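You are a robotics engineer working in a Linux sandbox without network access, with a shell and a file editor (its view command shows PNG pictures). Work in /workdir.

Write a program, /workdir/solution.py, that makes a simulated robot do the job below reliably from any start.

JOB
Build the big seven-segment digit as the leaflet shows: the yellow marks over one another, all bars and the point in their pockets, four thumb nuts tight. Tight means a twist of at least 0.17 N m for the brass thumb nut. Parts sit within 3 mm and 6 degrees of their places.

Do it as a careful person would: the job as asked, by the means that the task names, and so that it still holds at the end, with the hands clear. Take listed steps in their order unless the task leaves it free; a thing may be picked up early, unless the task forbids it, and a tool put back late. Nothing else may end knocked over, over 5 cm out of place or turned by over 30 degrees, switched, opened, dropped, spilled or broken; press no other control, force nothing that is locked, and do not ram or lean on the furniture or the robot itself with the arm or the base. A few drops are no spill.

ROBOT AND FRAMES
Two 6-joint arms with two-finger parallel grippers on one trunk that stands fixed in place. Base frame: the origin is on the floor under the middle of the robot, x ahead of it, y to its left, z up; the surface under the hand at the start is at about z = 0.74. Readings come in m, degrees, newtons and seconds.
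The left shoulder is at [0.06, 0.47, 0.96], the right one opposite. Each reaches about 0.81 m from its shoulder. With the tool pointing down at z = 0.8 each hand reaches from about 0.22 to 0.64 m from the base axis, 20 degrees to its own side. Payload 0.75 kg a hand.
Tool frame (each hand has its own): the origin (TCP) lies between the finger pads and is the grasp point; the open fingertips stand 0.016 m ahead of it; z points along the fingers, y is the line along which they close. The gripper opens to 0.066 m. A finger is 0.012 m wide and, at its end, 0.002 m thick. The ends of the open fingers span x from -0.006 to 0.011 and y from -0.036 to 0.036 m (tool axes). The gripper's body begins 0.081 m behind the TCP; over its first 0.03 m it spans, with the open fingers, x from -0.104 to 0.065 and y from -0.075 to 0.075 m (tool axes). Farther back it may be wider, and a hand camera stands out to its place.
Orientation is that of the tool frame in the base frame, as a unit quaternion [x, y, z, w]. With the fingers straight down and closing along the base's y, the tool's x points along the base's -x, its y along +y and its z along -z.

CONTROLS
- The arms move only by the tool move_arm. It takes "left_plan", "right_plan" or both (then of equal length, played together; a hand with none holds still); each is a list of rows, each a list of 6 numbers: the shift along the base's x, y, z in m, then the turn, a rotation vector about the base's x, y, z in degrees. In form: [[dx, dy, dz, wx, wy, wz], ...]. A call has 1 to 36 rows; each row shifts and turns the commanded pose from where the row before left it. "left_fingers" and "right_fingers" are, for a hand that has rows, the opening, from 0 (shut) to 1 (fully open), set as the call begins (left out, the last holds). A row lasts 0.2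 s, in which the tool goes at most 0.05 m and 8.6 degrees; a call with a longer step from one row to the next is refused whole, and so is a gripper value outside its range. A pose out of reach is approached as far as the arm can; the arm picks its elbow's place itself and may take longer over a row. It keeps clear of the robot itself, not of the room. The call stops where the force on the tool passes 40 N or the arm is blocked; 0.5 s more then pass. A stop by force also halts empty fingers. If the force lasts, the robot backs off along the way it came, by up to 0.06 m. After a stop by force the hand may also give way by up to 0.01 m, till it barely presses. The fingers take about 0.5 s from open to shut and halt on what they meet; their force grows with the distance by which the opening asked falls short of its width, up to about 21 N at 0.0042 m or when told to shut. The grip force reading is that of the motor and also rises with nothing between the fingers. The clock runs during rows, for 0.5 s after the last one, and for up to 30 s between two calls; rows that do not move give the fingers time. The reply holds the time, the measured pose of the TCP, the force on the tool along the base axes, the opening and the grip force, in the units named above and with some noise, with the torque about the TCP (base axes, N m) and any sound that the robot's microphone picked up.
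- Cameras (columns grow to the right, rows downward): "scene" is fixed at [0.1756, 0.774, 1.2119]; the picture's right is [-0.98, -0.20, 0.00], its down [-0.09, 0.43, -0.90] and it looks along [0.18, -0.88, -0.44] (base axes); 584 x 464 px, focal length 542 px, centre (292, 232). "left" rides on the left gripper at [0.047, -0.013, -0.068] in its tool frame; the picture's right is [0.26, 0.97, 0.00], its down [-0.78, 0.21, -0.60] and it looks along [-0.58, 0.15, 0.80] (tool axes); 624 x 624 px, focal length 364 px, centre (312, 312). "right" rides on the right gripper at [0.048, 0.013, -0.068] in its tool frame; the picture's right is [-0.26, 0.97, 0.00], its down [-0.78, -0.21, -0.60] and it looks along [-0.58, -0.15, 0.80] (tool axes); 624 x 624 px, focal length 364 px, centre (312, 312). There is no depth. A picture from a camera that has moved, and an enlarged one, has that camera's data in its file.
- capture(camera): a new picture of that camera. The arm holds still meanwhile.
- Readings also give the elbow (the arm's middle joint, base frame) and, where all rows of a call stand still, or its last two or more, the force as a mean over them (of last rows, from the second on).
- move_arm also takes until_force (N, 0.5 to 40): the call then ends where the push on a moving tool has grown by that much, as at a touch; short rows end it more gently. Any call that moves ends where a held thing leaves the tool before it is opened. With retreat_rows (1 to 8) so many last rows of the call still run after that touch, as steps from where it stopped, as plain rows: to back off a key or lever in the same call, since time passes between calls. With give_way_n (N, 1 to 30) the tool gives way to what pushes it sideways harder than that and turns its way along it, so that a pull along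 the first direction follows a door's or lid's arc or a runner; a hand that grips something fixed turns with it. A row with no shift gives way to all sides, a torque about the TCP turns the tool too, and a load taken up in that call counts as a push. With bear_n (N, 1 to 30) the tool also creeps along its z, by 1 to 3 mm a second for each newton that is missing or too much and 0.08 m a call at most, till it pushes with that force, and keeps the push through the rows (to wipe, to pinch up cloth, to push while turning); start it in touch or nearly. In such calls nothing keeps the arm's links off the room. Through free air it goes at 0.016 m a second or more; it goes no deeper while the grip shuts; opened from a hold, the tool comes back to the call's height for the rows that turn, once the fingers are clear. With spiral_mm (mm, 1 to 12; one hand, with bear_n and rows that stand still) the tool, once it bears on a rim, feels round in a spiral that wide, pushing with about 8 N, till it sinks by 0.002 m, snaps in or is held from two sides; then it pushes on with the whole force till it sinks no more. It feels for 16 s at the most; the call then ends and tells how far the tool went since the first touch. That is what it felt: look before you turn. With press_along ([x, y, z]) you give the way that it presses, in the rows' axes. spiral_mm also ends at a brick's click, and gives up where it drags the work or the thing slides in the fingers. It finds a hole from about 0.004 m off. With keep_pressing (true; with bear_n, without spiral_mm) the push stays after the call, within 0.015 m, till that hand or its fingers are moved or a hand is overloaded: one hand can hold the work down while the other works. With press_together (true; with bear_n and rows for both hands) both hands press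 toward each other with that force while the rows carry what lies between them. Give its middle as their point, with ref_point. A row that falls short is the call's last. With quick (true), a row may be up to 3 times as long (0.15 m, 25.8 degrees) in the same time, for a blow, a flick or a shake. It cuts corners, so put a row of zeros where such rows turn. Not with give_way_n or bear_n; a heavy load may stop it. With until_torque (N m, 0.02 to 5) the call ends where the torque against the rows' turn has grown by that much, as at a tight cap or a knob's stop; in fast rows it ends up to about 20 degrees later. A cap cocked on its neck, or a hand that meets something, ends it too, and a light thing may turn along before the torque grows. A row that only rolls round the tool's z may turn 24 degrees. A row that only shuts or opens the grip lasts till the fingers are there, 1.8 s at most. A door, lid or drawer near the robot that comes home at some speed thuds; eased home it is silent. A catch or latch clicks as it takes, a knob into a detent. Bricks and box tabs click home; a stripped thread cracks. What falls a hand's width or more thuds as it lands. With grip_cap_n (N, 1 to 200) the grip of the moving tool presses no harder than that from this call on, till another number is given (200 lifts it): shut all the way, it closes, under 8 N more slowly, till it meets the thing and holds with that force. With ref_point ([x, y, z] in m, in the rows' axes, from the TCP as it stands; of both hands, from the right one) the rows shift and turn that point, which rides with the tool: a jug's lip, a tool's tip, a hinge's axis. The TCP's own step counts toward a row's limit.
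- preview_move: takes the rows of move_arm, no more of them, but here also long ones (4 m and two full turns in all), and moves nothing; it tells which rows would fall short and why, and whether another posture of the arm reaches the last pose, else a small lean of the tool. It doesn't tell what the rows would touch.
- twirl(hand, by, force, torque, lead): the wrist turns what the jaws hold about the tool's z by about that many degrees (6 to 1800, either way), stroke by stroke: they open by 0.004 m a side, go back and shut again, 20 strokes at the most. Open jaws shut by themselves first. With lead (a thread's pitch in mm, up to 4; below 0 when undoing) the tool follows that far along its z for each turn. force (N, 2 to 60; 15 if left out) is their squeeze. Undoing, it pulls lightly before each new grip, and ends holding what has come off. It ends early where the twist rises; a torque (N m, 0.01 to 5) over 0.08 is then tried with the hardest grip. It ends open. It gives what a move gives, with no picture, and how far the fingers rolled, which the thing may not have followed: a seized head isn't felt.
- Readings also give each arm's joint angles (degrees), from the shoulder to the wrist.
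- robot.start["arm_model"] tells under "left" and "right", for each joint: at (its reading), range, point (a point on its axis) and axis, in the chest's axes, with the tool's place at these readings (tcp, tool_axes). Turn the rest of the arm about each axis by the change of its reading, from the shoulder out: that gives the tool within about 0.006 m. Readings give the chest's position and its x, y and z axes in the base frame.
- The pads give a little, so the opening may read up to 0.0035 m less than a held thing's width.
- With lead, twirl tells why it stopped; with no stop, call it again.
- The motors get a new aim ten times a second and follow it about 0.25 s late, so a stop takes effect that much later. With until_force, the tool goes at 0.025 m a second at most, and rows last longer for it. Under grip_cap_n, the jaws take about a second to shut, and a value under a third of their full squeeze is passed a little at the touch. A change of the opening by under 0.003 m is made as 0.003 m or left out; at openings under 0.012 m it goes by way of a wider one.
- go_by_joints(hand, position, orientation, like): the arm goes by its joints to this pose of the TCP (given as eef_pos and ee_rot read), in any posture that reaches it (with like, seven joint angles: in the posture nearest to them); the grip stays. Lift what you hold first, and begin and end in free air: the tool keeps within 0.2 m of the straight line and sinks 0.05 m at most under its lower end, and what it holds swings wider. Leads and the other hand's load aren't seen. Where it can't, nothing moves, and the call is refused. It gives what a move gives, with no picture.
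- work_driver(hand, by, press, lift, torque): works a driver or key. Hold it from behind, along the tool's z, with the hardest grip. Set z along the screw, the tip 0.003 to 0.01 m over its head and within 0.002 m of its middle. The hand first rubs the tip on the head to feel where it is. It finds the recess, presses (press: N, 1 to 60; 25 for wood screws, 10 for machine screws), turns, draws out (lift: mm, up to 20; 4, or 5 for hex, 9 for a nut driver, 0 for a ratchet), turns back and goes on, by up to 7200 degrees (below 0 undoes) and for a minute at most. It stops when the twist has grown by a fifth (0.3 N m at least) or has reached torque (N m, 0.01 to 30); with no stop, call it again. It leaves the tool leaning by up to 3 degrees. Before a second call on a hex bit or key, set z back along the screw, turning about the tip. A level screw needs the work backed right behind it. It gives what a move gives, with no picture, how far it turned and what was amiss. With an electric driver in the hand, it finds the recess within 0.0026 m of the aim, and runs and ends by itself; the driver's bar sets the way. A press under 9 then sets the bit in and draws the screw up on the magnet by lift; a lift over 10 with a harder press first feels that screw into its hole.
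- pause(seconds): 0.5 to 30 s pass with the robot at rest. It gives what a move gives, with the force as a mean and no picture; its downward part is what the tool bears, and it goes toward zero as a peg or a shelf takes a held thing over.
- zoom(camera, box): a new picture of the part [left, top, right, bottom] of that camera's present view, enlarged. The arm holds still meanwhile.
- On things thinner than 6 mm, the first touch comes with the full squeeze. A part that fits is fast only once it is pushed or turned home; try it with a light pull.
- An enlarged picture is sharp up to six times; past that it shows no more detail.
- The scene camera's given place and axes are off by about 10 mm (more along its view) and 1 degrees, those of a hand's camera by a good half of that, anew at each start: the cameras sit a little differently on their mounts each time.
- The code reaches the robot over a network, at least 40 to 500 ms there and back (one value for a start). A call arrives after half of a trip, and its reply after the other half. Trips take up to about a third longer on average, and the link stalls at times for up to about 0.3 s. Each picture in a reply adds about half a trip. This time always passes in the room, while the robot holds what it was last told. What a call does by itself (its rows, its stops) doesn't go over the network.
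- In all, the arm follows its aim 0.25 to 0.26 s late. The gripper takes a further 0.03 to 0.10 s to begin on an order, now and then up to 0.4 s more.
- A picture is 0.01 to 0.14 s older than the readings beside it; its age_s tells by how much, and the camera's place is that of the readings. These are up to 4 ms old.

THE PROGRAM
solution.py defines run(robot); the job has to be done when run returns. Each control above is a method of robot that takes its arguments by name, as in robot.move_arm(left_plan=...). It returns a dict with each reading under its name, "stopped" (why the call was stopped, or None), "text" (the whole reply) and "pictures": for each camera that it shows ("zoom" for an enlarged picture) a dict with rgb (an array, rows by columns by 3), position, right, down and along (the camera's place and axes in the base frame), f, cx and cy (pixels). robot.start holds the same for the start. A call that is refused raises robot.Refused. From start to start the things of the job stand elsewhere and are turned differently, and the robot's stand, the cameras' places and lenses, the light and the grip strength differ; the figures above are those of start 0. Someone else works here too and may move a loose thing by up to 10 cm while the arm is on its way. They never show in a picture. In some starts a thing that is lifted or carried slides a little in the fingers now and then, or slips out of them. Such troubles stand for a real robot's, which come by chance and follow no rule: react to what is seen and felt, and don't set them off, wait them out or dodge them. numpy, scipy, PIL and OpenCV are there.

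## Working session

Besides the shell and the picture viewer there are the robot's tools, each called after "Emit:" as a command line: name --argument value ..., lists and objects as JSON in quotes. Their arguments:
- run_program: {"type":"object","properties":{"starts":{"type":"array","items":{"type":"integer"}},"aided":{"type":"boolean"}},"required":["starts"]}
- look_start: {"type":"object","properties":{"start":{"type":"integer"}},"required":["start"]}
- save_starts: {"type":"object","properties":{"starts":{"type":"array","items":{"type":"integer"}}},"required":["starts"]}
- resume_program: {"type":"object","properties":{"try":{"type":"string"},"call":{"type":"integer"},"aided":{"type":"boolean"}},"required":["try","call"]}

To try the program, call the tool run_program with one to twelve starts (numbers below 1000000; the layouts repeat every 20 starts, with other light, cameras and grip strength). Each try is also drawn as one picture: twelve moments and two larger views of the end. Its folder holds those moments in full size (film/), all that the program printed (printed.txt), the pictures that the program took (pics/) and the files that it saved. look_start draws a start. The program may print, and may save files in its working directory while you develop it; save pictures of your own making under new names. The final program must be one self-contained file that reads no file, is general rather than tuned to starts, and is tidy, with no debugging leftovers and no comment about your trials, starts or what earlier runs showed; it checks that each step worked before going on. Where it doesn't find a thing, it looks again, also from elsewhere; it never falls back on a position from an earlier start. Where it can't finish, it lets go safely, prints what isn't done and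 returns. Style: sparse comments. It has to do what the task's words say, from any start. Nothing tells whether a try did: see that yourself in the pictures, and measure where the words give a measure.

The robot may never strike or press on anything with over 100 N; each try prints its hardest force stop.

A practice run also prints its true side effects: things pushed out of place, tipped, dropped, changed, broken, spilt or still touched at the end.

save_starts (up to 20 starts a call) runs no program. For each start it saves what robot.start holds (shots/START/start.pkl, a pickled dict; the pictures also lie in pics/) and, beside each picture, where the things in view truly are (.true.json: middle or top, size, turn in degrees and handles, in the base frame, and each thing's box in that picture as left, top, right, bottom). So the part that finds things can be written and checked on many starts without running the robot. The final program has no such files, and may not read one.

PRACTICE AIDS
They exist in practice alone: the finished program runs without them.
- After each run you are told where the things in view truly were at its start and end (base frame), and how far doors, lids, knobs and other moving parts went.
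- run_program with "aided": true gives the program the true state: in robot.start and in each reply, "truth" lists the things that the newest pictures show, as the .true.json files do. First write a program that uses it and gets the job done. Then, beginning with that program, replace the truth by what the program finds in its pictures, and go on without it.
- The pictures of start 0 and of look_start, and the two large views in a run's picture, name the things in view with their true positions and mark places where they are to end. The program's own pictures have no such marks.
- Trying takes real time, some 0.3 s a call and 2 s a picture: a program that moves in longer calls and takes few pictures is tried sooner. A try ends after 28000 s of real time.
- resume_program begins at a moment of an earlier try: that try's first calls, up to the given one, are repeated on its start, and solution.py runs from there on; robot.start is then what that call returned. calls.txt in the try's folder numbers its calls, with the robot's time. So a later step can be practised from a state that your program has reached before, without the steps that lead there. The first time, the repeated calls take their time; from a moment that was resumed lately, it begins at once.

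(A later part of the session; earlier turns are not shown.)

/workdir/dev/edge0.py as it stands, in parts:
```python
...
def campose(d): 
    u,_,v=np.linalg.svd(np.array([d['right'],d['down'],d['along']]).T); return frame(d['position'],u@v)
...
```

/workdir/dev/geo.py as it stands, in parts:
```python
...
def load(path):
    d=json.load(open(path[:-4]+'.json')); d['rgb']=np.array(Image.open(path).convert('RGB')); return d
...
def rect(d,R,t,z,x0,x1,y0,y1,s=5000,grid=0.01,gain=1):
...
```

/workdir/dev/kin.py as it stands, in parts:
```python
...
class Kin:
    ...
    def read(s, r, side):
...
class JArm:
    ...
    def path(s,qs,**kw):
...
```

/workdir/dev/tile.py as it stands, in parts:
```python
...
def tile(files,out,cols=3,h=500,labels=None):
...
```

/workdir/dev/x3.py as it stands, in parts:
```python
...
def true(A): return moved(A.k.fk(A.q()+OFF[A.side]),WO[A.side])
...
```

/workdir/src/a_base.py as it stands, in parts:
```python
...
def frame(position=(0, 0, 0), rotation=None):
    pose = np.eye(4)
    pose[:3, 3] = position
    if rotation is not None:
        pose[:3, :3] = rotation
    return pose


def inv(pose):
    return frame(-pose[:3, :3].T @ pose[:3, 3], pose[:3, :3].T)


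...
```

```bash
cd /workdir; cat dev/head.py dev/kin.py dev/mk.sh; cat dev/x3.py
```

```text
import numpy as np, pickle, time, os
from scipy.spatial.transform import Rotation as Rot
LOG=[]
class Rec:
    def __init__(s,robot):
        s.r=robot; s.start=robot.start; s.Refused=robot.Refused; s.n=0
        s.add('start',{},robot.start)
    def add(s,name,kw,r):
        d={k:v for k,v in r.items() if k!='pictures'}
        d['pictures']={c:{a:b for a,b in p.items() if a!='rgb'} for c,p in r['pictures'].items()}
        LOG.append((name,kw,d))
    def __getattr__(s,name):
        def f(**kw):
            r=getattr(s.r,name)(**kw); s.add(name,kw,r); return r
        return f
    def save(s):
        pickle.dump(LOG,open('log.pkl','wb'))
DOWN=Rot.from_quat([0,1,0,0])
class Arm:
    def __init__(s,robot,side):
        s.robot=robot; s.side=side; s.r=robot.start
        s.p=np.array(s.r[side+'_eef_pos']); s.R=Rot.from_quat(s.r[side+'_ee_rot'])
    def go(s,p=None,R=None,n=None,still=0,**kw):
        p=s.p if p is None else np.array(p,float); R=s.R if R is None else R
        d=p-s.p; w=(R*s.R.inv()).as_rotvec(degrees=True)
        n=n or int(max(1,np.ceil(np.linalg.norm(d)/0.03),np.ceil(np.linalg.norm(w)/7)))
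        rows=[[*(d/n),*(w/n)]]*n+[[0]*6]*still
        rows=[[float(x) for x in r] for r in rows]
        s.r=s.robot.move_arm(**{s.side+'_plan':rows},**kw)
        s.p=p; s.R=R
        LOG[-1][2]['cmd']=(s.side,p.copy(),R.as_quat())
        return s.r
    def pos(s): return np.array(s.r[s.side+'_eef_pos'])
    def rot(s): return Rot.from_quat(s.r[s.side+'_ee_rot'])
def ori(yaw=0,pitch=0,roll=0):
    return Rot.from_euler('z',yaw,degrees=True)*DOWN*Rot.from_euler('yx',[pitch,roll],degrees=True)
UPPER = np.array([0.05955, 0.3])
FOREARM, HAND = 0.3, 0.1998
LOW = np.radians([-175, -104, 2, -175, -105, -175])
HIGH = np.radians([175, 70, 178, 175, 126, 175])
class Kin:
    def __init__(s, side):
        s.sign = -1 if side == 'left' else 1
        s.shoulder = np.array([0.06, -0.47 * s.sign, 0.96])
        s.axes = np.array([EZ * s.sign, EY, EY, EZ * s.sign, EY, EZ * s.sign])
        s.links = np.array([[0,0,0],[UPPER[0],0,UPPER[1]],[0,0,FOREARM],[0,0,0],[0,0,0],[0,0,HAND]])
    def chain(s, q):
        p, R, ps, axes = s.shoulder, np.eye(3), [], []
        for a, l, x in zip(s.axes, s.links, q):
            ps.append(p); axes.append(R @ a)
            R = R @ rot(a * x); p = p + R @ l
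        return frame(p, R), np.array(ps), np.array(axes)
    def fk(s, q): return s.chain(q)[0]
    def jac(s, q):
        T, ps, ax = s.chain(q)
        return np.c_[np.cross(ax, T[:3, 3] - ps), ax].T
    def ik(s, T):
        w = T[:3, 3] - HAND * T[:3, 2] - s.shoulder
        az, r, d, u = np.arctan2(w[1], w[0]), np.hypot(w[0], w[1]), norm(w), norm(UPPER)
        c = (d * d - u * u - FOREARM ** 2) / (2 * u * FOREARM)
        if abs(c) > 1: return None
        bend, skew = np.arccos(c), np.arctan2(*UPPER)
        q2 = np.arctan2(r, w[2]) - np.arctan2(FOREARM * np.sin(bend), u + FOREARM * c) - skew
        q3 = bend + skew
        M = (rot(EZ * az) @ rot(EY * (q2 + q3))).T @ T[:3, :3]
        return np.array([az * s.sign, q2, q3, np.arctan2(M[1, 2], M[0, 2]) * s.sign, np.arccos(np.clip(M[2, 2], -1, 1)), np.arctan2(M[2, 1], -M[2, 0]) * s.sign])
    def read(s, r, side):
        q0 = np.radians(np.delete(r[side + '_joint angles'], 2))
        T = frame(r[side + '_eef_pos'], Rotation.from_quat(r[side + '_ee_rot']).as_matrix())
        F, ps, ax = s.chain(q0); J = s.jac(q0)
        Je = np.zeros((3, 6)); Je[:, :2] = np.cross(ax[:2], ps[2] - ps[:2]).T
        A = np.r_[np.eye(6) / 5e-4, J[:3] / 1e-4, J[3:] / 7e-4, Je / 1e-4]
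        g = gap(T, F)
        b = np.r_[np.zeros(6), g[:3] / 1e-4, g[3:] / 7e-4, (r[side + '_elbow'] - ps[2]) / 1e-4]
        return q0 + np.linalg.lstsq(A, b, rcond=None)[0]
DOWNM=np.diag([-1.,1,-1])
def tool(p,yaw=0,pitch=0,roll=0): return frame(p,turn(EZ,yaw)@DOWNM@turn(EY,pitch)@turn(EX,roll))
class JArm:
    def __init__(s,robot,side):
        s.robot=robot; s.side=side; s.k=Kin(side); s.r=robot.start
        s.cmd=frame(s.r[side+'_eef_pos'],Rotation.from_quat(s.r[side+'_ee_rot']).as_matrix()); s.qc=s.k.ik(s.cmd)
    def path(s,qs,**kw):
        rows=[]
        for q in qs:
            T=s.k.fk(q); g=gap(T,s.cmd); rows.append([float(x) for x in np.r_[g[:3],np.degrees(g[3:])]]); s.cmd=T; s.qc=q
        for i in range(0,len(rows),36):
            s.r=s.robot.move_arm(**{s.side+'_plan':rows[i:i+36]},**kw)
            LOG[-1][2]['qc']=np.array(qs[i:i+36]); LOG[-1][2]['side']=s.side
            if s.r['stopped']: print('STOP',s.r['stopped'])
        return s.r
    def line(s,q,n=None):
        m=np.abs(q-s.qc); n=n or int(np.ceil(max(np.degrees(m.sum())/8, norm(s.k.fk(q)[:3,3]-s.cmd[:3,3])/.03,.5)))
        return [s.qc+(q-s.qc)*(i+1)/n for i in range(n)]
    def go(s,T,n=None,still=0,**kw):
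        q=s.k.ik(T) if T.shape==(4,4) else T
        assert q is not None and (q>LOW).all() and (q<HIGH).all(),(T,q)
        return s.path(s.line(q,n)+[q]*still,**kw)
    def q(s): return s.k.read(s.r,s.side)
#!/bin/bash
cat src/a_base.py dev/head.py dev/kin.py $1 > solution.py
cat >> solution.py <<'F'
def run(robot):
    robot=Rec(robot)
    try: main(robot)
    finally: robot.save()
F
OFF={'left':np.radians([-0.15,0.01,-1.3,0.33,-0.7,1.43]),'right':np.radians([-0.65,-0.36,0.8,2.29,-0.7,0.37])}
WO={'left':np.array([-2.24,0.07,-1.16])*MM,'right':np.array([-1.54,-1.87,2.07])*MM}
def true(A): return moved(A.k.fk(A.q()+OFF[A.side]),WO[A.side])
def servo(A,T,n=4,**kw):
    goal=A.k.ik(moved(T,-WO[A.side]))-OFF[A.side]
    A.go(goal,still=1,**kw)
    for i in range(n):
        A.path([A.qc+(goal-A.q())*.9]*2)
    print('servo',np.round(gap(T,true(A))[:3]*1000,1))
def zoomat(robot,side,p,size):
    d=robot.capture(camera=side)['pictures'][side]
    X=np.array([d['right'],d['down'],d['along']])@(np.array(p)-d['position']); u=X[:2]/X[2]*d['f']+312
    u=np.clip(u,size/2,624-size/2)
    robot.zoom(camera=side,box=[int(u[0]-size/2),int(u[1]-size/2),int(u[0]+size/2),int(u[1]+size/2)])
def main(robot):
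    L=JArm(robot,'left'); R=JArm(robot,'right')
    L.go(tool((.28,.25,1.0))); R.go(tool((.30,-.3,1.0)))
    for A,p in ((L,(.36,.22,.83)),(R,(.33,-.08,.83))):
        A.go(tool(np.array(p)+[0,0,.08],0,20)); A.go(tool(p,0,20))
        for o in (1,.75,.5,.38,.22,0):
            A.path([A.qc]*4,**{A.side+'_fingers':o}); robot.capture(camera=A.side); print(A.side,o,A.r[A.side+'_gripper_width'],A.r[A.side+'_grasp_force'])
        A.go(tool(np.array(p)+[0,0,.12]),**{A.side+'_fingers':1})
    R.go(tool((.30,-.3,.95)))
    L.go(tool((.29,.23,.86))); L.go(tool((.29,.23,.785))); zoomat(robot,'left',(.293,.231,.76),200)
    L.go(tool((.335,.25,.79))); zoomat(robot,'left',(.338,.251,.76),160)
    L.go(tool((.33,.1,.9))); L.go(tool((.285,-.025,.88),-50,-25)); L.go(tool((.285,-.025,.835),-50,-25)); zoomat(robot,'left',(.293,-.032,.795),280);
    L.go(tool((.285,-.025,.9),-50,-25)); L.go(tool((.33,.2,.95)))
    servo(R,tool((.399,-.345,.81),90),2,right_fingers=.5); zoomat(robot,'right',(.399,-.345,.765),260)
    servo(R,tool((.399,-.345,.776),90)); robot.capture(camera='right')
    R.path([R.qc]*5,right_fingers=0); robot.capture(camera='right'); print(R.r['right_gripper_width'],R.r['right_grasp_force'])
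    R.go(tool((.399,-.345,.86),90)); R.go(tool((.33,-.06,.97),90)); robot.capture(camera='right')
    L.go(tool((.33,.13,.92),-90,-50),still=1)
    for yaw in (90,45,0):
        R.go(tool((.33,-.06,.97),yaw),still=1); zoomat(robot,'left',(.33,-.06,.955),150)
    L.go(tool((.28,.25,1.0)))
    R.go(tool((.399,-.345,.86),90)); servo(R,tool((.399,-.345,.777),90)); R.path([R.qc]*4,right_fingers=.5); R.go(tool((.399,-.345,.88),90))
    R.go(tool((.33,-.128,.88)),right_fingers=0); servo(R,tool((.293,-.15,.80),0),2); robot.capture(camera='right')
    for i in range(5):
        R.go(moved(R.cmd,[0,.008,0])); print(np.round(true(R)[:3,3],4),R.r['right_force'])
    robot.capture(camera='right')
    R.go(moved(R.cmd,[0,-.04,0])); R.go(tool((.33,-.128,.92)),right_fingers=1); robot.capture(camera='right')
```

View /workdir/start0/pics/000_scene.png

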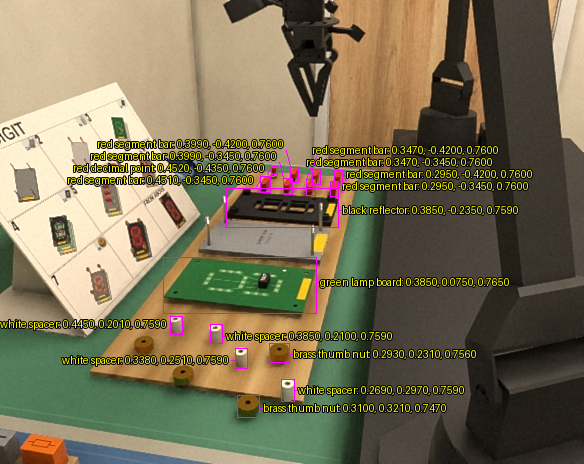

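```bash
cd /workdir; cat dev/x4.py; ls runs/007_start0/pics | tail -20; cat dev/tile.py; cat dev/geo.py; cat dev/edge0.py
```

```text
def main(robot):
    L=JArm(robot,'left'); R=JArm(robot,'right')
    t0=time.time()
    for A,B,s in ((L,R,1),(R,L,-1)):
        B.go(tool((.25,-.45*s,1.0)))
        for p,yaw,pitch in (((.30,.33,.88),0,0),((.42,.25,.88),0,0),((.40,.05,.89),0,0),((.50,-.02,.90),-45,-25)):
            T=tool((p[0],p[1]*s,p[2]),yaw*s,pitch); A.go(moved(T,[0,0,.04])); A.go(T,still=2); q0=A.qc.copy()
            x=0
            for st,n in ((.2,8),(.05,6),(-.3,6),(-.1,10),(.4,4),(.1,6)):
                for i in range(n):
                    x+=st; A.path([q0+np.radians(x)*np.array([.5,1,-1,.5,.5,.5])]); LOG[-1][2]['sweep']=1
    print(time.time()-t0)
    if robot.start['left_eef_pos'][0]==0.2841:
        R.go(tool((.25,-.3,1.0))); L.go(tool((.30,.25,1.0))); L.go(tool((.33,.17,.95),-90,-55),still=1,left_fingers=1)
        for yaw,o in ((0,1),(0,.22),(90,1),(90,.22),(-90,.22)):
            R.go(tool((.33,-.14,.90),yaw),still=3,right_fingers=o); robot.capture(camera='left')
000_left.json
000_left.png
000_right.json
000_right.png
000_scene.json
000_scene.png
381_left.json
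381_left.png
384_left.json
384_left.png
386_left.json
386_left.png
388_left.json
388_left.png
390_left.json
390_left.png
import sys, numpy as np, cv2
from PIL import Image
def tile(files,out,cols=3,h=500,labels=None):
    ims=[]
    for i,f in enumerate(files):
        im=np.array(Image.open(f).convert('RGB')) if isinstance(f,str) else f.copy()
        im=cv2.resize(im,(int(im.shape[1]*h/im.shape[0]),h),interpolation=cv2.INTER_AREA if im.shape[0]>h else cv2.INTER_CUBIC)
        lab=labels[i] if labels else (f.split('/')[-1][:-4] if isinstance(f,str) else str(i))
        cv2.putText(im,lab,(5,16),0,0.55,(255,255,0),2)
        ims.append(im)
    rows=[np.hstack(ims[i:i+cols]) for i in range(0,len(ims),cols)]
    w=max(r.shape[1] for r in rows)
    rows=[np.pad(r,((0,0),(0,w-r.shape[1]),(0,0))) for r in rows]
    Image.fromarray(np.vstack(rows)).save(out,quality=88)
if __name__=='__main__':
    tile(sys.argv[4:],sys.argv[1],int(sys.argv[2]),int(sys.argv[3]))
import json, numpy as np, cv2
from PIL import Image
def load(path):
    d=json.load(open(path[:-4]+'.json')); d['rgb']=np.array(Image.open(path).convert('RGB')); return d
def K(d): return np.array([[d['f'],0,d['cx']-.5],[0,d['f'],d['cy']-.5],[0,0,1]])
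def pnp(d,X,uv):
    ok,r,t=cv2.solvePnP(np.array(X,float),np.array(uv,float),K(d),None,flags=cv2.SOLVEPNP_IPPE)
    r,t=cv2.solvePnPRefineLM(np.array(X,float),np.array(uv,float),K(d),None,r,t)
    return cv2.Rodrigues(r)[0],t.ravel()
def rect(d,R,t,z,x0,x1,y0,y1,s=5000,grid=0.01,gain=1):
    xs=np.arange(x0,x1,1/s); ys=np.arange(y0,y1,1/s)
    X,Y=np.meshgrid(xs,ys); P=np.stack([X,Y,X*0+z],-1)@R.T+t
    u=P[...,0]/P[...,2]*d['f']+d['cx']-.5; v=P[...,1]/P[...,2]*d['f']+d['cy']-.5
    im=cv2.remap(d['rgb'],u.astype('f4'),v.astype('f4'),cv2.INTER_CUBIC)
    im=np.clip(im*float(gain),0,255).astype('u1')
    for g in np.arange(np.ceil(x0/grid),x1/grid):
        for h in np.arange(np.ceil(y0/grid),y1/grid):
            cv2.drawMarker(im,(int(round((g*grid-x0)*s)),int(round((h*grid-y0)*s))),(0,255,255),0,5 if g and h else 11,1)
        cv2.putText(im,f'{g*grid*1000:.0f}',(int((g*grid-x0)*s)-10,12),0,.4,(255,255,255),1)
    for h in np.arange(np.ceil(y0/grid),y1/grid):
        cv2.putText(im,f'{h*grid*1000:.0f}',(0,int((h*grid-y0)*s)+4),0,.4,(255,255,255),1)
    return im
exec(open('/workdir/src/a_base.py').read())
from geo import load
LUMA=np.array([.4,.4,.2]); ANY=np.zeros(3); YEL=np.array([.7,.5,-.6])
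def poly(pts,z,W,step=2*MM,tag='',trim=0.7*MM):
    pts=np.array(pts,float); out=[]
    c=pts.mean(0)
    for k,(a,b) in enumerate(zip(pts,np.roll(pts,-1,0))):
        L=norm(b-a); t=(b-a)/L; o=np.array([t[1],-t[0]]); o*=np.sign(o@(a-c))
        n=max(2,int(L/step))
        for s in np.linspace(trim,L-trim,n): out.append((np.r_[a+t*s,z],np.r_[t,0],np.r_[o,0],W,f'{tag}{k}'))
    return out
def rectm(x0,x1,y0,y1,z,W,tag,**k): return poly(np.array([(x0,y0),(x1,y0),(x1,y1),(x0,y1)])*MM,z*MM,W,tag=tag,**k)
def circ(x,y,z,r,W,tag,n=16):
    return [(np.array([x+r*np.cos(a),y+r*np.sin(a),z])*MM,np.array([-np.sin(a),np.cos(a),0]),np.array([np.cos(a),np.sin(a),0]),W,tag) for a in np.arange(n)*2*np.pi/n]
def pack(l): return [np.array([e[i] for e in l]) for i in range(5)]
SEG=[(-56,0,1),(0,0,1),(56,0,1),(-28,-28,0),(-28,28,0),(28,-28,0),(28,28,0)]
def board():
    l=rectm(-106,106,-62,62,0,ANY,'out',step=4*MM)+rectm(-103.25,-90.75,-30,30,0,YEL,'yel')
    for x,y,c in SEG:
        a,b=(3.5,19) if c else (19,3.5)
        l+=rectm(x-a,x+a,y-b,y+b,0,LUMA,f'pad{c}',step=3*MM)
    for x in (-92,92):
        for y in (-48,48): l+=circ(x,y,0,3.7,ANY,'hole',8)
    return pack(l)
def refl():
    l=rectm(-106,106,-62,62,0,ANY,'out',step=4*MM)+rectm(-103.25,-90.75,-30,30,0,YEL,'yel')
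    for x,y,c in SEG:
        a,b=(6.25,19.25) if c else (19.25,6.25)
        l+=rectm(x-a,x+a,y-b,y+b,0,ANY,f'poc{c}',step=3*MM)
    for x in (-28,28): l+=rectm(x-17,x+17,-17,17,0,ANY,'win',step=3*MM)
    l+=circ(-56,-48,0,5.25,ANY,'dp')
    return pack(l)
def proj(d,X): return X[...,:2]/X[...,2:]*d['f']+[d['cx']-.5,d['cy']-.5]
def fit(d,M,T,sched=(12,6,3,2,1.5,1.2),mask=None,search=0):
    im=np.sqrt(d['rgb'].astype('f4')/255); H,Wd=im.shape[:2]
    P,Tn,O,W,tag=M
    for it,sig in enumerate(sched):
        X=apply(T,P); uv=proj(d,X)
        t=unit(proj(d,X+Tn@T[:3,:3].T*1e-4)-uv); n=np.c_[t[:,1],-t[:,0]]
        o=(proj(d,X+O@T[:3,:3].T*1e-4)-uv); sc=(o*n).sum(1)/1e-4; n*=np.sign(sc)[:,None]; sc=abs(sc)
        ok=(X[:,2]>.02)&(uv>4).all(1)&(uv[:,0]<Wd-5)&(uv[:,1]<H-5)
        if mask is not None: ok[ok]&=~mask[uv[ok,1].astype(int),uv[ok,0].astype(int)]
        s=np.arange(-2.5*sig-3,2.5*sig+3.01,.5)
        g=0
        for a in (-1.5,0,1.5):
            q=(uv[:,None]+n[:,None]*s[None,:,None]+t[:,None]*a).astype('f4')
            g=g+cv2.remap(im,q[...,0],q[...,1],cv2.INTER_LINEAR,borderMode=cv2.BORDER_REPLICATE)/3
        g=cv2.GaussianBlur(g,(7,1),1.2); dg=np.gradient(g,axis=1)*2
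        r=np.where((W==0).all(1)[:,None],np.linalg.norm(dg,axis=2),-(dg*W[:,None]).sum(2))
        pk=(r>np.roll(r,1,1))&(r>=np.roll(r,-1,1))&(r>.006); pk[:,:2]=pk[:,-2:]=False
        scs=pk*np.minimum(r,.04)*np.exp(-.5*(s/sig)**2); k=scs.argmax(1); i=np.arange(len(k)); ok&=scs[i,k]>1e-4
        k=np.clip(k,1,len(s)-2); a,b,c=r[i,k-1],r[i,k],r[i,k+1]
        e=s[k]+.5*.5*(a-c)/np.minimum(a-2*b+c,-1e-9)*ok
        A=np.c_[n*d['f']/X[:,2:],-(n*X[:,:2]).sum(1)*d['f']/X[:,2]**2]
        J=np.c_[A,np.cross(X-T[:3,3],A)]; dx=np.zeros(6)
        for _ in range(8):
            res=e-J@dx; w=ok/(1+(res/(sig*.3))**2)
            dx=np.linalg.solve(J.T@(J*w[:,None])+np.eye(6)*1e1,J.T@(w*e))
        T=nudged(T,dx)
    res=e-J@dx
    return T,res,ok,sc,uv
def campose(d): 
    u,_,v=np.linalg.svd(np.array([d['right'],d['down'],d['along']]).T); return frame(d['position'],u@v)
def shift_search(d,M,T,R=50,mask=None):
    im=cv2.GaussianBlur(np.sqrt(d['rgb'].astype('f4')/255),(0,0),2.0)
    gx=cv2.Sobel(im,-1,1,0)/8; gy=cv2.Sobel(im,-1,0,1)/8
    P,Tn,O,W,tag=M; best=(-1,)
    for roll in np.arange(-6,6.1,1.5):
        T1=frame((0,0,0),turn(EZ,roll))@T
        X=apply(T1,P); uv=proj(d,X); t=unit(proj(d,X+Tn@T1[:3,:3].T*1e-4)-uv); n=np.c_[t[:,1],-t[:,0]]
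        D=np.array([(a,b) for a in range(-R,R+1,3) for b in range(-R,R+1,3)])
        q=(uv[None]+D[:,None]).astype('f4')
        g=cv2.remap(gx,q[...,0],q[...,1],0)*n[None,:,:1]+cv2.remap(gy,q[...,0],q[...,1],0)*n[None,:,1:]
        sc=np.minimum(np.linalg.norm(g,axis=2),.012).sum(1); k=sc.argmax()
        if sc[k]>best[0]: best=(sc[k],frame((0,0,0),rot(np.array([-D[k][1],D[k][0],0])/d['f']*.85))@T1)
    return best[1]
def draw(d,M,T,gain=1.5):
    im=np.clip(d['rgb']*gain,0,255).astype('u1')
    for u in proj(d,apply(T,M[0])): cv2.circle(im,(int(u[0]*16),int(u[1]*16)),12,(255,0,255),-1,cv2.LINE_AA,4)
    return im
```

```bash
cd /workdir; cat dev/m3.py; cat dev/plot.py; python3 -c "
import json
d=json.load(open('shots/4/pics/000_scene.true.json')) if __import__('os').path.exists('shots/4/pics/000_scene.true.json') else None
print(d)
"; ls shots/4 shots/4/pics
```

```text
from edge0 import *
exec(open('kin.py').read())
import pickle
from scipy.optimize import least_squares
np.set_printoptions(suppress=True,linewidth=220,precision=2)
out=pickle.load(open('m2.pkl','rb'))
def grav(k,q):
    T,ps,ax=k.chain(q)
    pts=[(1,(ps[1]+ps[2])/2,.8),(2,ps[2]+(ps[4]-ps[2])*.35,.32),(3,ps[2]+(ps[4]-ps[2])*.85,.41),(4,apply(T,[0,0,-.15]),.115),(5,apply(T,[-.012,0,-.095]),.55)]
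    tau=np.zeros(6)
    for l,p,m in pts:
        for j in range(l+1): tau[j]+=ax[j]@np.cross(p-ps[j],[0,0,-9.81*m])
    return tau
if __name__=='__main__':
  for key,D in out.items():
    k=Kin(key[1]); D=D[10:]
    N=np.mean([inv(k.fk(o['q']))@o['C'] for o in D],0); u,_,v=np.linalg.svd(N[:3,:3]); N[:3,:3]=u@v
    if key[0]=='005_start0': print(np.round(N,5).tolist())
    for o in D: o['g']=grav(k,o['q'])
    for name,use in (('offs',[]),('+comp',[0]),('+sign',[1]),('both',[0,1]),('all',[0,1,2])):
        def res(x):
            r=[]
            for o in D:
                q=o['q']+x[:6]
                if 0 in use: q=q+x[15:21]*o['g']
                if 1 in use: q=q+x[21:27]*np.tanh(o['g']/.02)
                if 2 in use: q=q+x[27:33]*(o['q']-D[0]['q'])
                C=moved(k.fk(q)@nudged(N,x[6:12]),x[12:15]); g=gap(o['Ct'],C); r+=list(g[:3]*1000)+list(g[3:]*1000*.25)
            return np.r_[r,x[:12]*3,x[12:15]*300,x[15:]*10]
        s=least_squares(res,np.zeros(33)); r=s.fun[:6*len(D)].reshape(-1,6); x=s.x
        print(key[0][4:],key[1][0],name,'rms mm',r[:,:3].std().round(2),'deg',np.degrees(r[:,3:].std()/250).round(2),*(['off',np.degrees(x[:6]),'cam',x[6:9]*1000,np.degrees(x[9:12]),'w',x[12:15]*1000,'\n    c',np.degrees(x[15:21]),'b',np.degrees(x[21:27]),'s',np.degrees(x[27:])] if name in('both',) else []))
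import numpy as np, cv2
from PIL import Image
COL=[(200,0,0),(0,120,0),(0,0,220),(200,120,0),(160,0,160),(0,150,150),(90,90,90)]
def panel(series,title='',w=750,h=230,dots=True):
    im=np.full((h,w,3),255,'u1')
    xs=np.concatenate([np.asarray(s[0],float) for s in series]); ys=np.concatenate([np.asarray(s[1],float) for s in series])
    x0,x1,y0,y1=np.nanmin(xs),np.nanmax(xs)+1e-9,np.nanmin(ys),np.nanmax(ys)+1e-9
    f=lambda x,y:(int(45+(x-x0)/(x1-x0)*(w-55)),int(h-18-(y-y0)/(y1-y0)*(h-36)))
    def ticks(a,b):
        st=10**np.floor(np.log10((b-a)/2)); st*= 5 if (b-a)/st>14 else 2 if (b-a)/st>7 else 1
        return np.arange(np.ceil(a/st),b/st)*st
    for y in ticks(y0,y1): cv2.line(im,f(x0,y),f(x1,y),(215,215,215)); cv2.putText(im,f'{y:.3g}',(0,f(x0,y)[1]+4),0,.38,(0,0,0))
    for x in ticks(x0,x1): cv2.line(im,f(x,y0),f(x,y1),(215,215,215)); cv2.putText(im,f'{x:.3g}',(f(x,y0)[0]-8,h-3),0,.38,(0,0,0))
    for i,s in enumerate(series):
        pts=[f(x,y) for x,y in zip(s[0],s[1]) if np.isfinite(y)]
        if len(s)<3: cv2.polylines(im,[np.array(pts)],False,COL[i%7],1,cv2.LINE_AA)
        if dots:
            for p in pts: cv2.circle(im,p,2,COL[i%7],-1)
    cv2.putText(im,title,(50,12),0,.45,(0,0,0)); return im
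def save(panels,cols=2,out='/workdir/view/a.png'):
    while len(panels)%cols: panels.append(panels[0]*0+255)
    Image.fromarray(np.vstack([np.hstack(panels[i:i+cols]) for i in range(0,len(panels),cols)])).save(out)
{'time_s': 0.0, 'things': [{'name': 'green lamp board', 'centre': [0.404, 0.122, 0.764], 'size': [0.124, 0.212, 0.015], 'yaw': 92.0, 'tilt': 7, 'foot_top_z': [0.742, 0.786], 'box': [216, 253, 386, 332]}, {'name': 'black reflector', 'centre': [0.485, -0.185, 0.759], 'size': [0.124, 0.212, 0.02], 'yaw': -90.0, 'tilt': 0, 'foot_top_z': [0.749, 0.769], 'box': [246, 192, 373, 234]}, {'name': 'red decimal point', 'centre': [0.551, -0.37, 0.76], 'size': [0.014, 0.014, 0.022], 'yaw': 90.0, 'tilt': 0, 'foot_top_z': [0.749, 0.771], 'box': [302, 175, 309, 181]}, {'name': 'red segment bar', 'centre': [0.395, -0.295, 0.76], 'size': [0.052, 0.014, 0.022], 'yaw': -90.0, 'tilt': 0, 'foot_top_z': [0.749, 0.771], 'box': [364, 189, 375, 206]}, {'name': 'red segment bar', 'centre': [0.395, -0.37, 0.76], 'size': [0.052, 0.014, 0.022], 'yaw': -90.0, 'tilt': 0, 'foot_top_z': [0.749, 0.771], 'box': [371, 179, 381, 195]}, {'name': 'red segment bar', 'centre': [0.447, -0.295, 0.76], 'size': [0.052, 0.014, 0.022], 'yaw': -90.0, 'tilt': 0, 'foot_top_z': [0.749, 0.771], 'box': [338, 187, 349, 203]}, {'name': 'red segment bar', 'centre': [0.449, -0.384, 0.76], 'size': [0.052, 0.014, 0.022], 'yaw': 127.0, 'tilt': 0, 'foot_top_z': [0.749, 0.771], 'box': [346, 175, 359, 190]}, {'name': 'red segment bar', 'centre': [0.499, -0.295, 0.76], 'size': [0.052, 0.014, 0.022], 'yaw': -90.0, 'tilt': 0, 'foot_top_z': [0.749, 0.771], 'box': [313, 184, 325, 201]}, {'name': 'red segment bar', 'centre': [0.499, -0.37, 0.76], 'size': [0.052, 0.014, 0.022], 'yaw': -90.0, 'tilt': 0, 'foot_top_z': [0.749, 0.771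], 'box': [323, 175, 334, 190]}, {'name': 'red segment bar', 'centre': [0.55, -0.326, 0.76], 'size': [0.052, 0.014, 0.022], 'yaw': -179.0, 'tilt': 0, 'foot_top_z': [0.749, 0.771], 'box': [288, 180, 312, 192]}, {'name': 'white spacer', 'centre': [0.401, 0.232, 0.759], 'size': [0.015, 0.015, 0.02], 'yaw': 90.0, 'tilt': 0, 'foot_top_z': [0.749, 0.769], 'box': [275, 318, 288, 339]}, {'name': 'white spacer', 'centre': [0.456, 0.374, 0.75], 'size': [0.015, 0.015, 0.02], 'yaw': 0.0, 'tilt': 0, 'foot_top_z': [0.74, 0.76], 'box': [178, 383, 194, 408]}, {'name': 'white spacer', 'centre': [0.517, 0.37, 0.747], 'size': [0.015, 0.015, 0.02], 'yaw': 180.0, 'tilt': 90, 'foot_top_z': [0.737, 0.757], 'box': [125, 374, 148, 396]}, {'name': 'white spacer', 'centre': [0.569, 0.232, 0.759], 'size': [0.015, 0.015, 0.02], 'yaw': 90.0, 'tilt': 0, 'foot_top_z': [0.749, 0.769], 'box': [152, 298, 165, 317]}, {'name': 'brass thumb nut', 'centre': [0.407, 0.349, 0.756], 'size': [0.025, 0.025, 0.015], 'yaw': 136.0, 'tilt': 0, 'foot_top_z': [0.749, 0.764], 'box': [227, 372, 252, 396]}, {'name': 'brass thumb nut', 'centre': [0.514, 0.311, 0.756], 'size': [0.025, 0.025, 0.015], 'yaw': -29.0, 'tilt': 0, 'foot_top_z': [0.749, 0.764], 'box': [154, 337, 177, 357]}]}
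shots/4:
pics
start.pkl

shots/4/pics:
000_left.json
000_left.png
000_left.true.json
000_right.json
000_right.png
000_right.true.json
000_scene.json
000_scene.png
000_scene.true.json
```

```bash
cd /workdir; P=runs/007_start0/pics; python3 dev/tile.py view/a.jpg 3 520 $P/381_left.png $P/384_left.png $P/386_left.png $P/388_left.png $P/390_left.png runs/007_start0/pics/000_right.png
```

```text
(no output)
```

View /workdir/view/a.jpg

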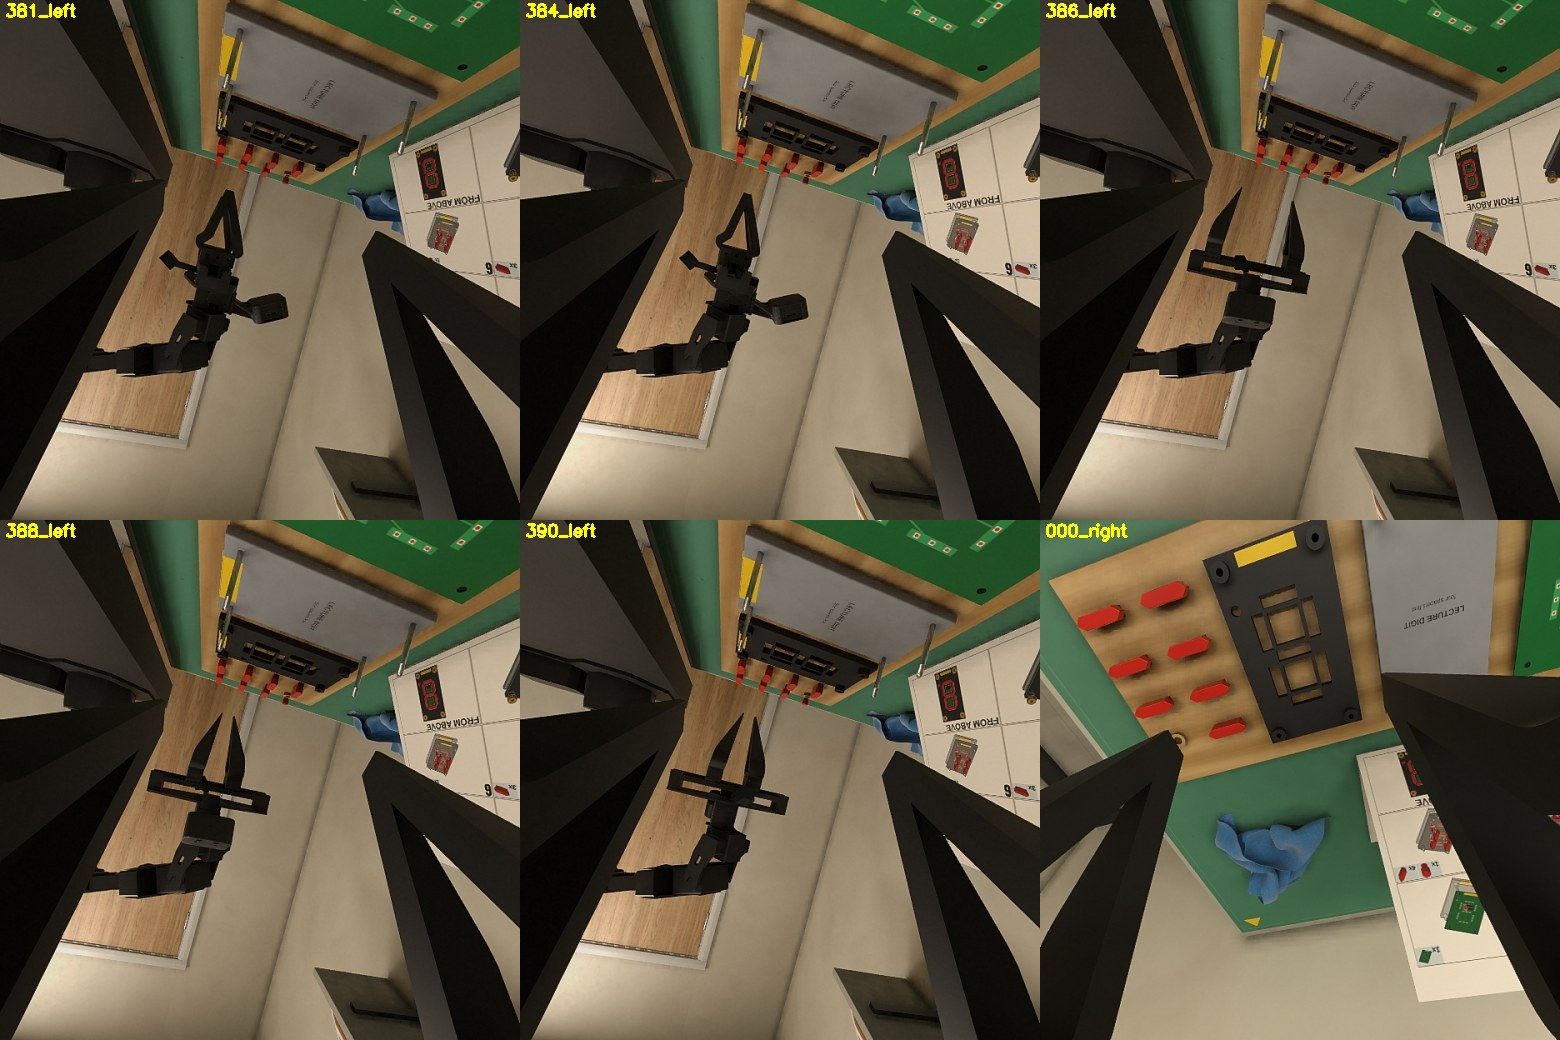

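```bash
cd /workdir/dev; cat > m7.py <<'E'
from edge0 import *
import pickle, geo
from tile import tile
L=pickle.load(open('../runs/007_start0/log.pkl','rb'))
ims=[]
for n,plane in ((381,'xz'),(386,'yz'),(388,'yz')):
    d=load(f'../runs/007_start0/pics/{n}_left.png')
    for k in range(n,n-4,-1):
        if L[k][0]=='move_arm': break
    r=L[k][2]; T=frame(r['right_eef_pos'],Rotation.from_quat(r['right_ee_rot']).as_matrix())
    X=inv(campose(d))@T
    P=frame((0,0,0),np.array([[1,0,0],[0,0,-1],[0,1,0]]) if plane=='xz' else np.array([[0,0,1],[1,0,0],[0,1,0]]))
    X=X@P
    print(n,k,r['right_gripper_width'],inv(X)[:3,3])
    ims.append(geo.rect(d,X[:3,:3],X[:3,3],0,-.13,.11,-.22,.06,s=2500,grid=.02,gain=2.2))
tile(ims,'../view/a.jpg',3,700)
E
python3 m7.py
```

```text
Traceback (most recent call last):
  File "/workdir/dev/m7.py", line 9, in <module>
    if L[k][0]=='move_arm': break
       ~^^^
IndexError: list index out of range
```

View /workdir/view/a.jpg

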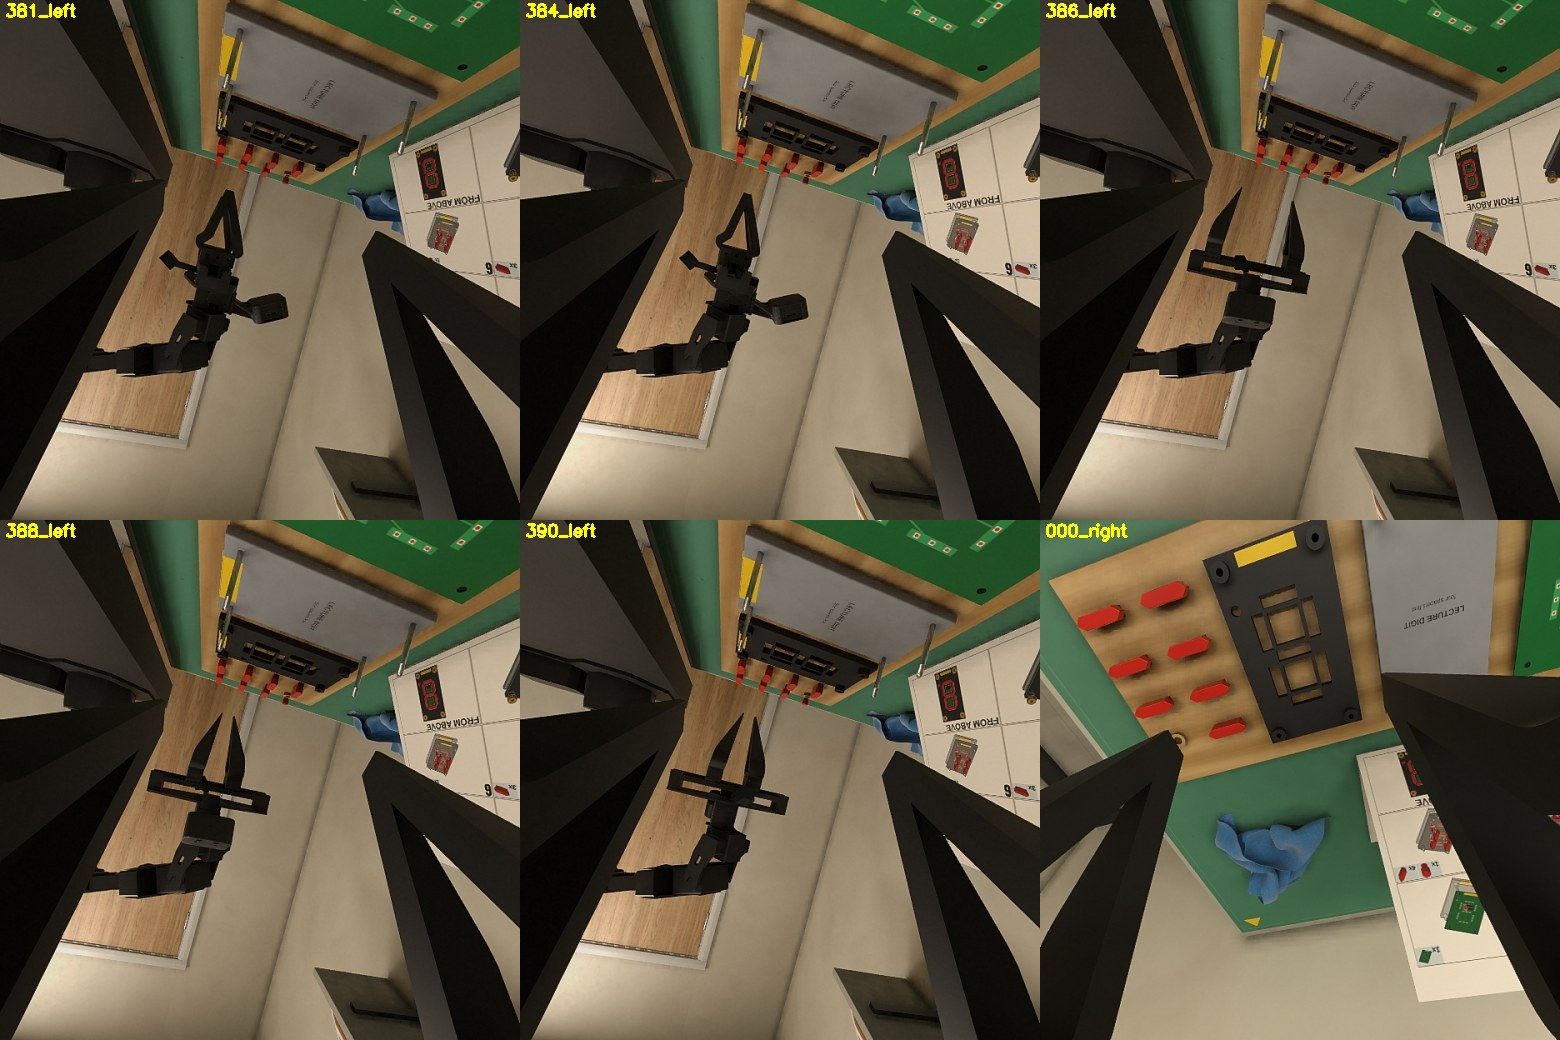

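```bash
cd /workdir/dev; python3 - <<'E'
import re
s=open('m7.py').read()
s=s.replace("for n,plane in ((381,'xz'),(386,'yz'),(388,'yz')):","C=[i for i,e in enumerate(L) if e[0]=='capture']; print(C,len(L))\nfor n,c,plane in ((381,C[0],'xz'),(386,C[2],'yz'),(388,C[3],'yz')):").replace("for k in range(n,n-4,-1)","for k in range(c,c-4,-1)")
open('m7.py','w').write(s)
E
python3 m7.py; tail -5 ../runs/007_start0/calls.txt | cut -c1-200
```

```text
[344, 346, 348, 350, 352] 353
381 343 0.0659 [ 0.01144372 -0.05883563 -0.39453185]
386 347 0.0657 [ 0.01281939 -0.05779358 -0.39465617]
388 349 0.0143 [ 0.01097921 -0.05585008 -0.3945599 ]
348 339.8 s capture
349 341.5 s move_arm
350 341.6 s capture
351 347.4 s move_arm
352 347.5 s capture
```

View /workdir/view/a.jpg

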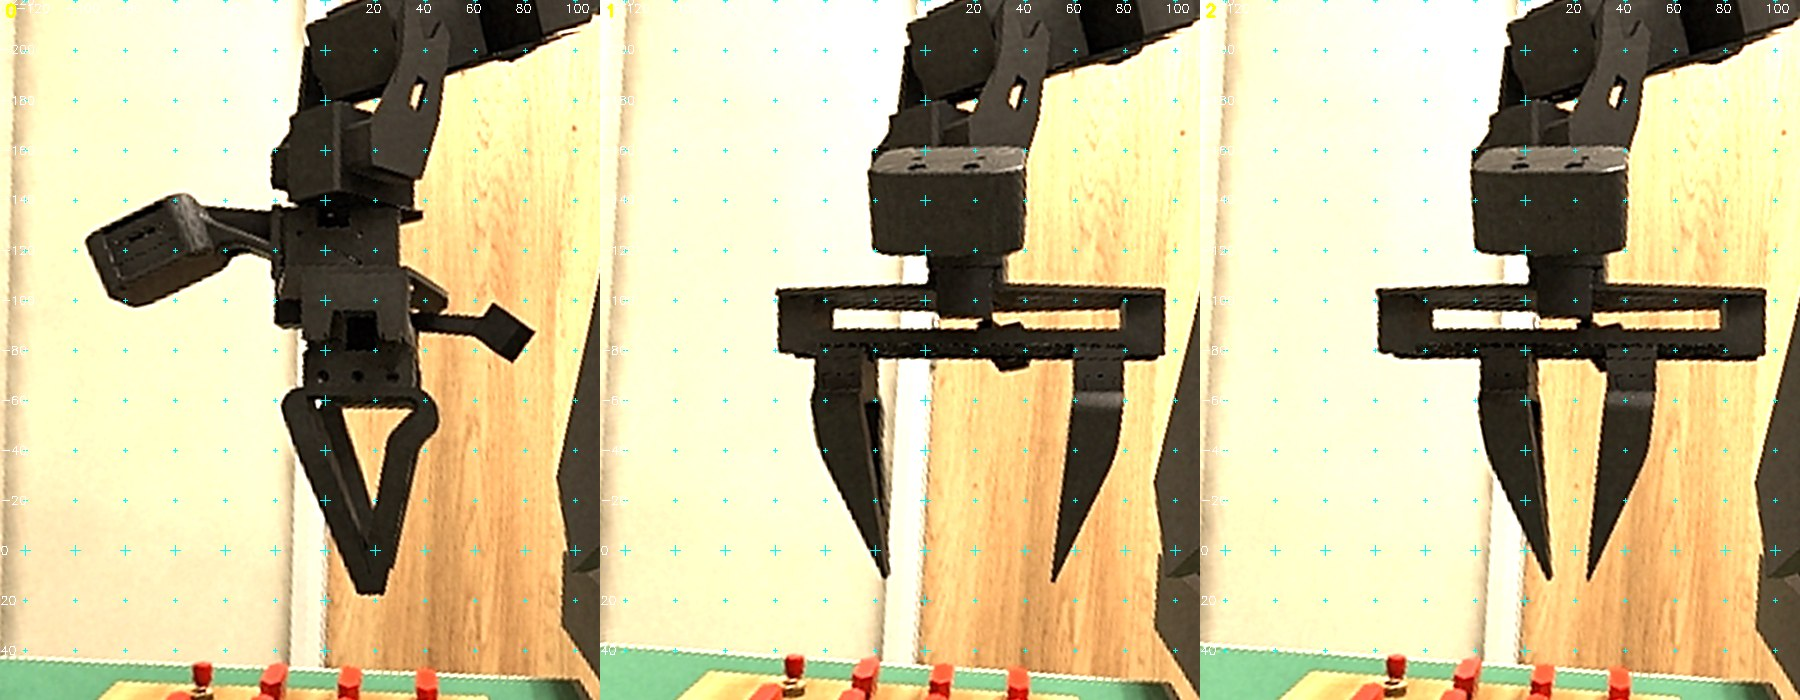

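```bash
cd /workdir
P=runs/006_start0/pics; ls $P | grep png | tr '\n' ' '; python3 dev/tile.py view/a.jpg 4 470 $P/008_left.png $P/015_left.png $P/017_left.png $P/045_*.png $P/049_*.png $P/055_*.png $P/073_right.png $P/077_right.png
```

```text
000_left.png 000_right.png 000_scene.png 008_left.png 010_left.png 012_left.png 015_left.png 017_left.png 019_left.png 026_right.png 028_right.png 030_right.png 033_right.png 035_right.png 038_right.png 044_left.png 045_zoom.png 048_left.png 049_zoom.png 054_left.png 055_zoom.png 063_right.png 064_zoom.png 071_right.png 073_right.png 077_right.png 082_left.png 083_zoom.png 085_left.png 086_zoom.png 089_left.png 090_zoom.png 109_right.png 116_right.png 119_right.png 
```

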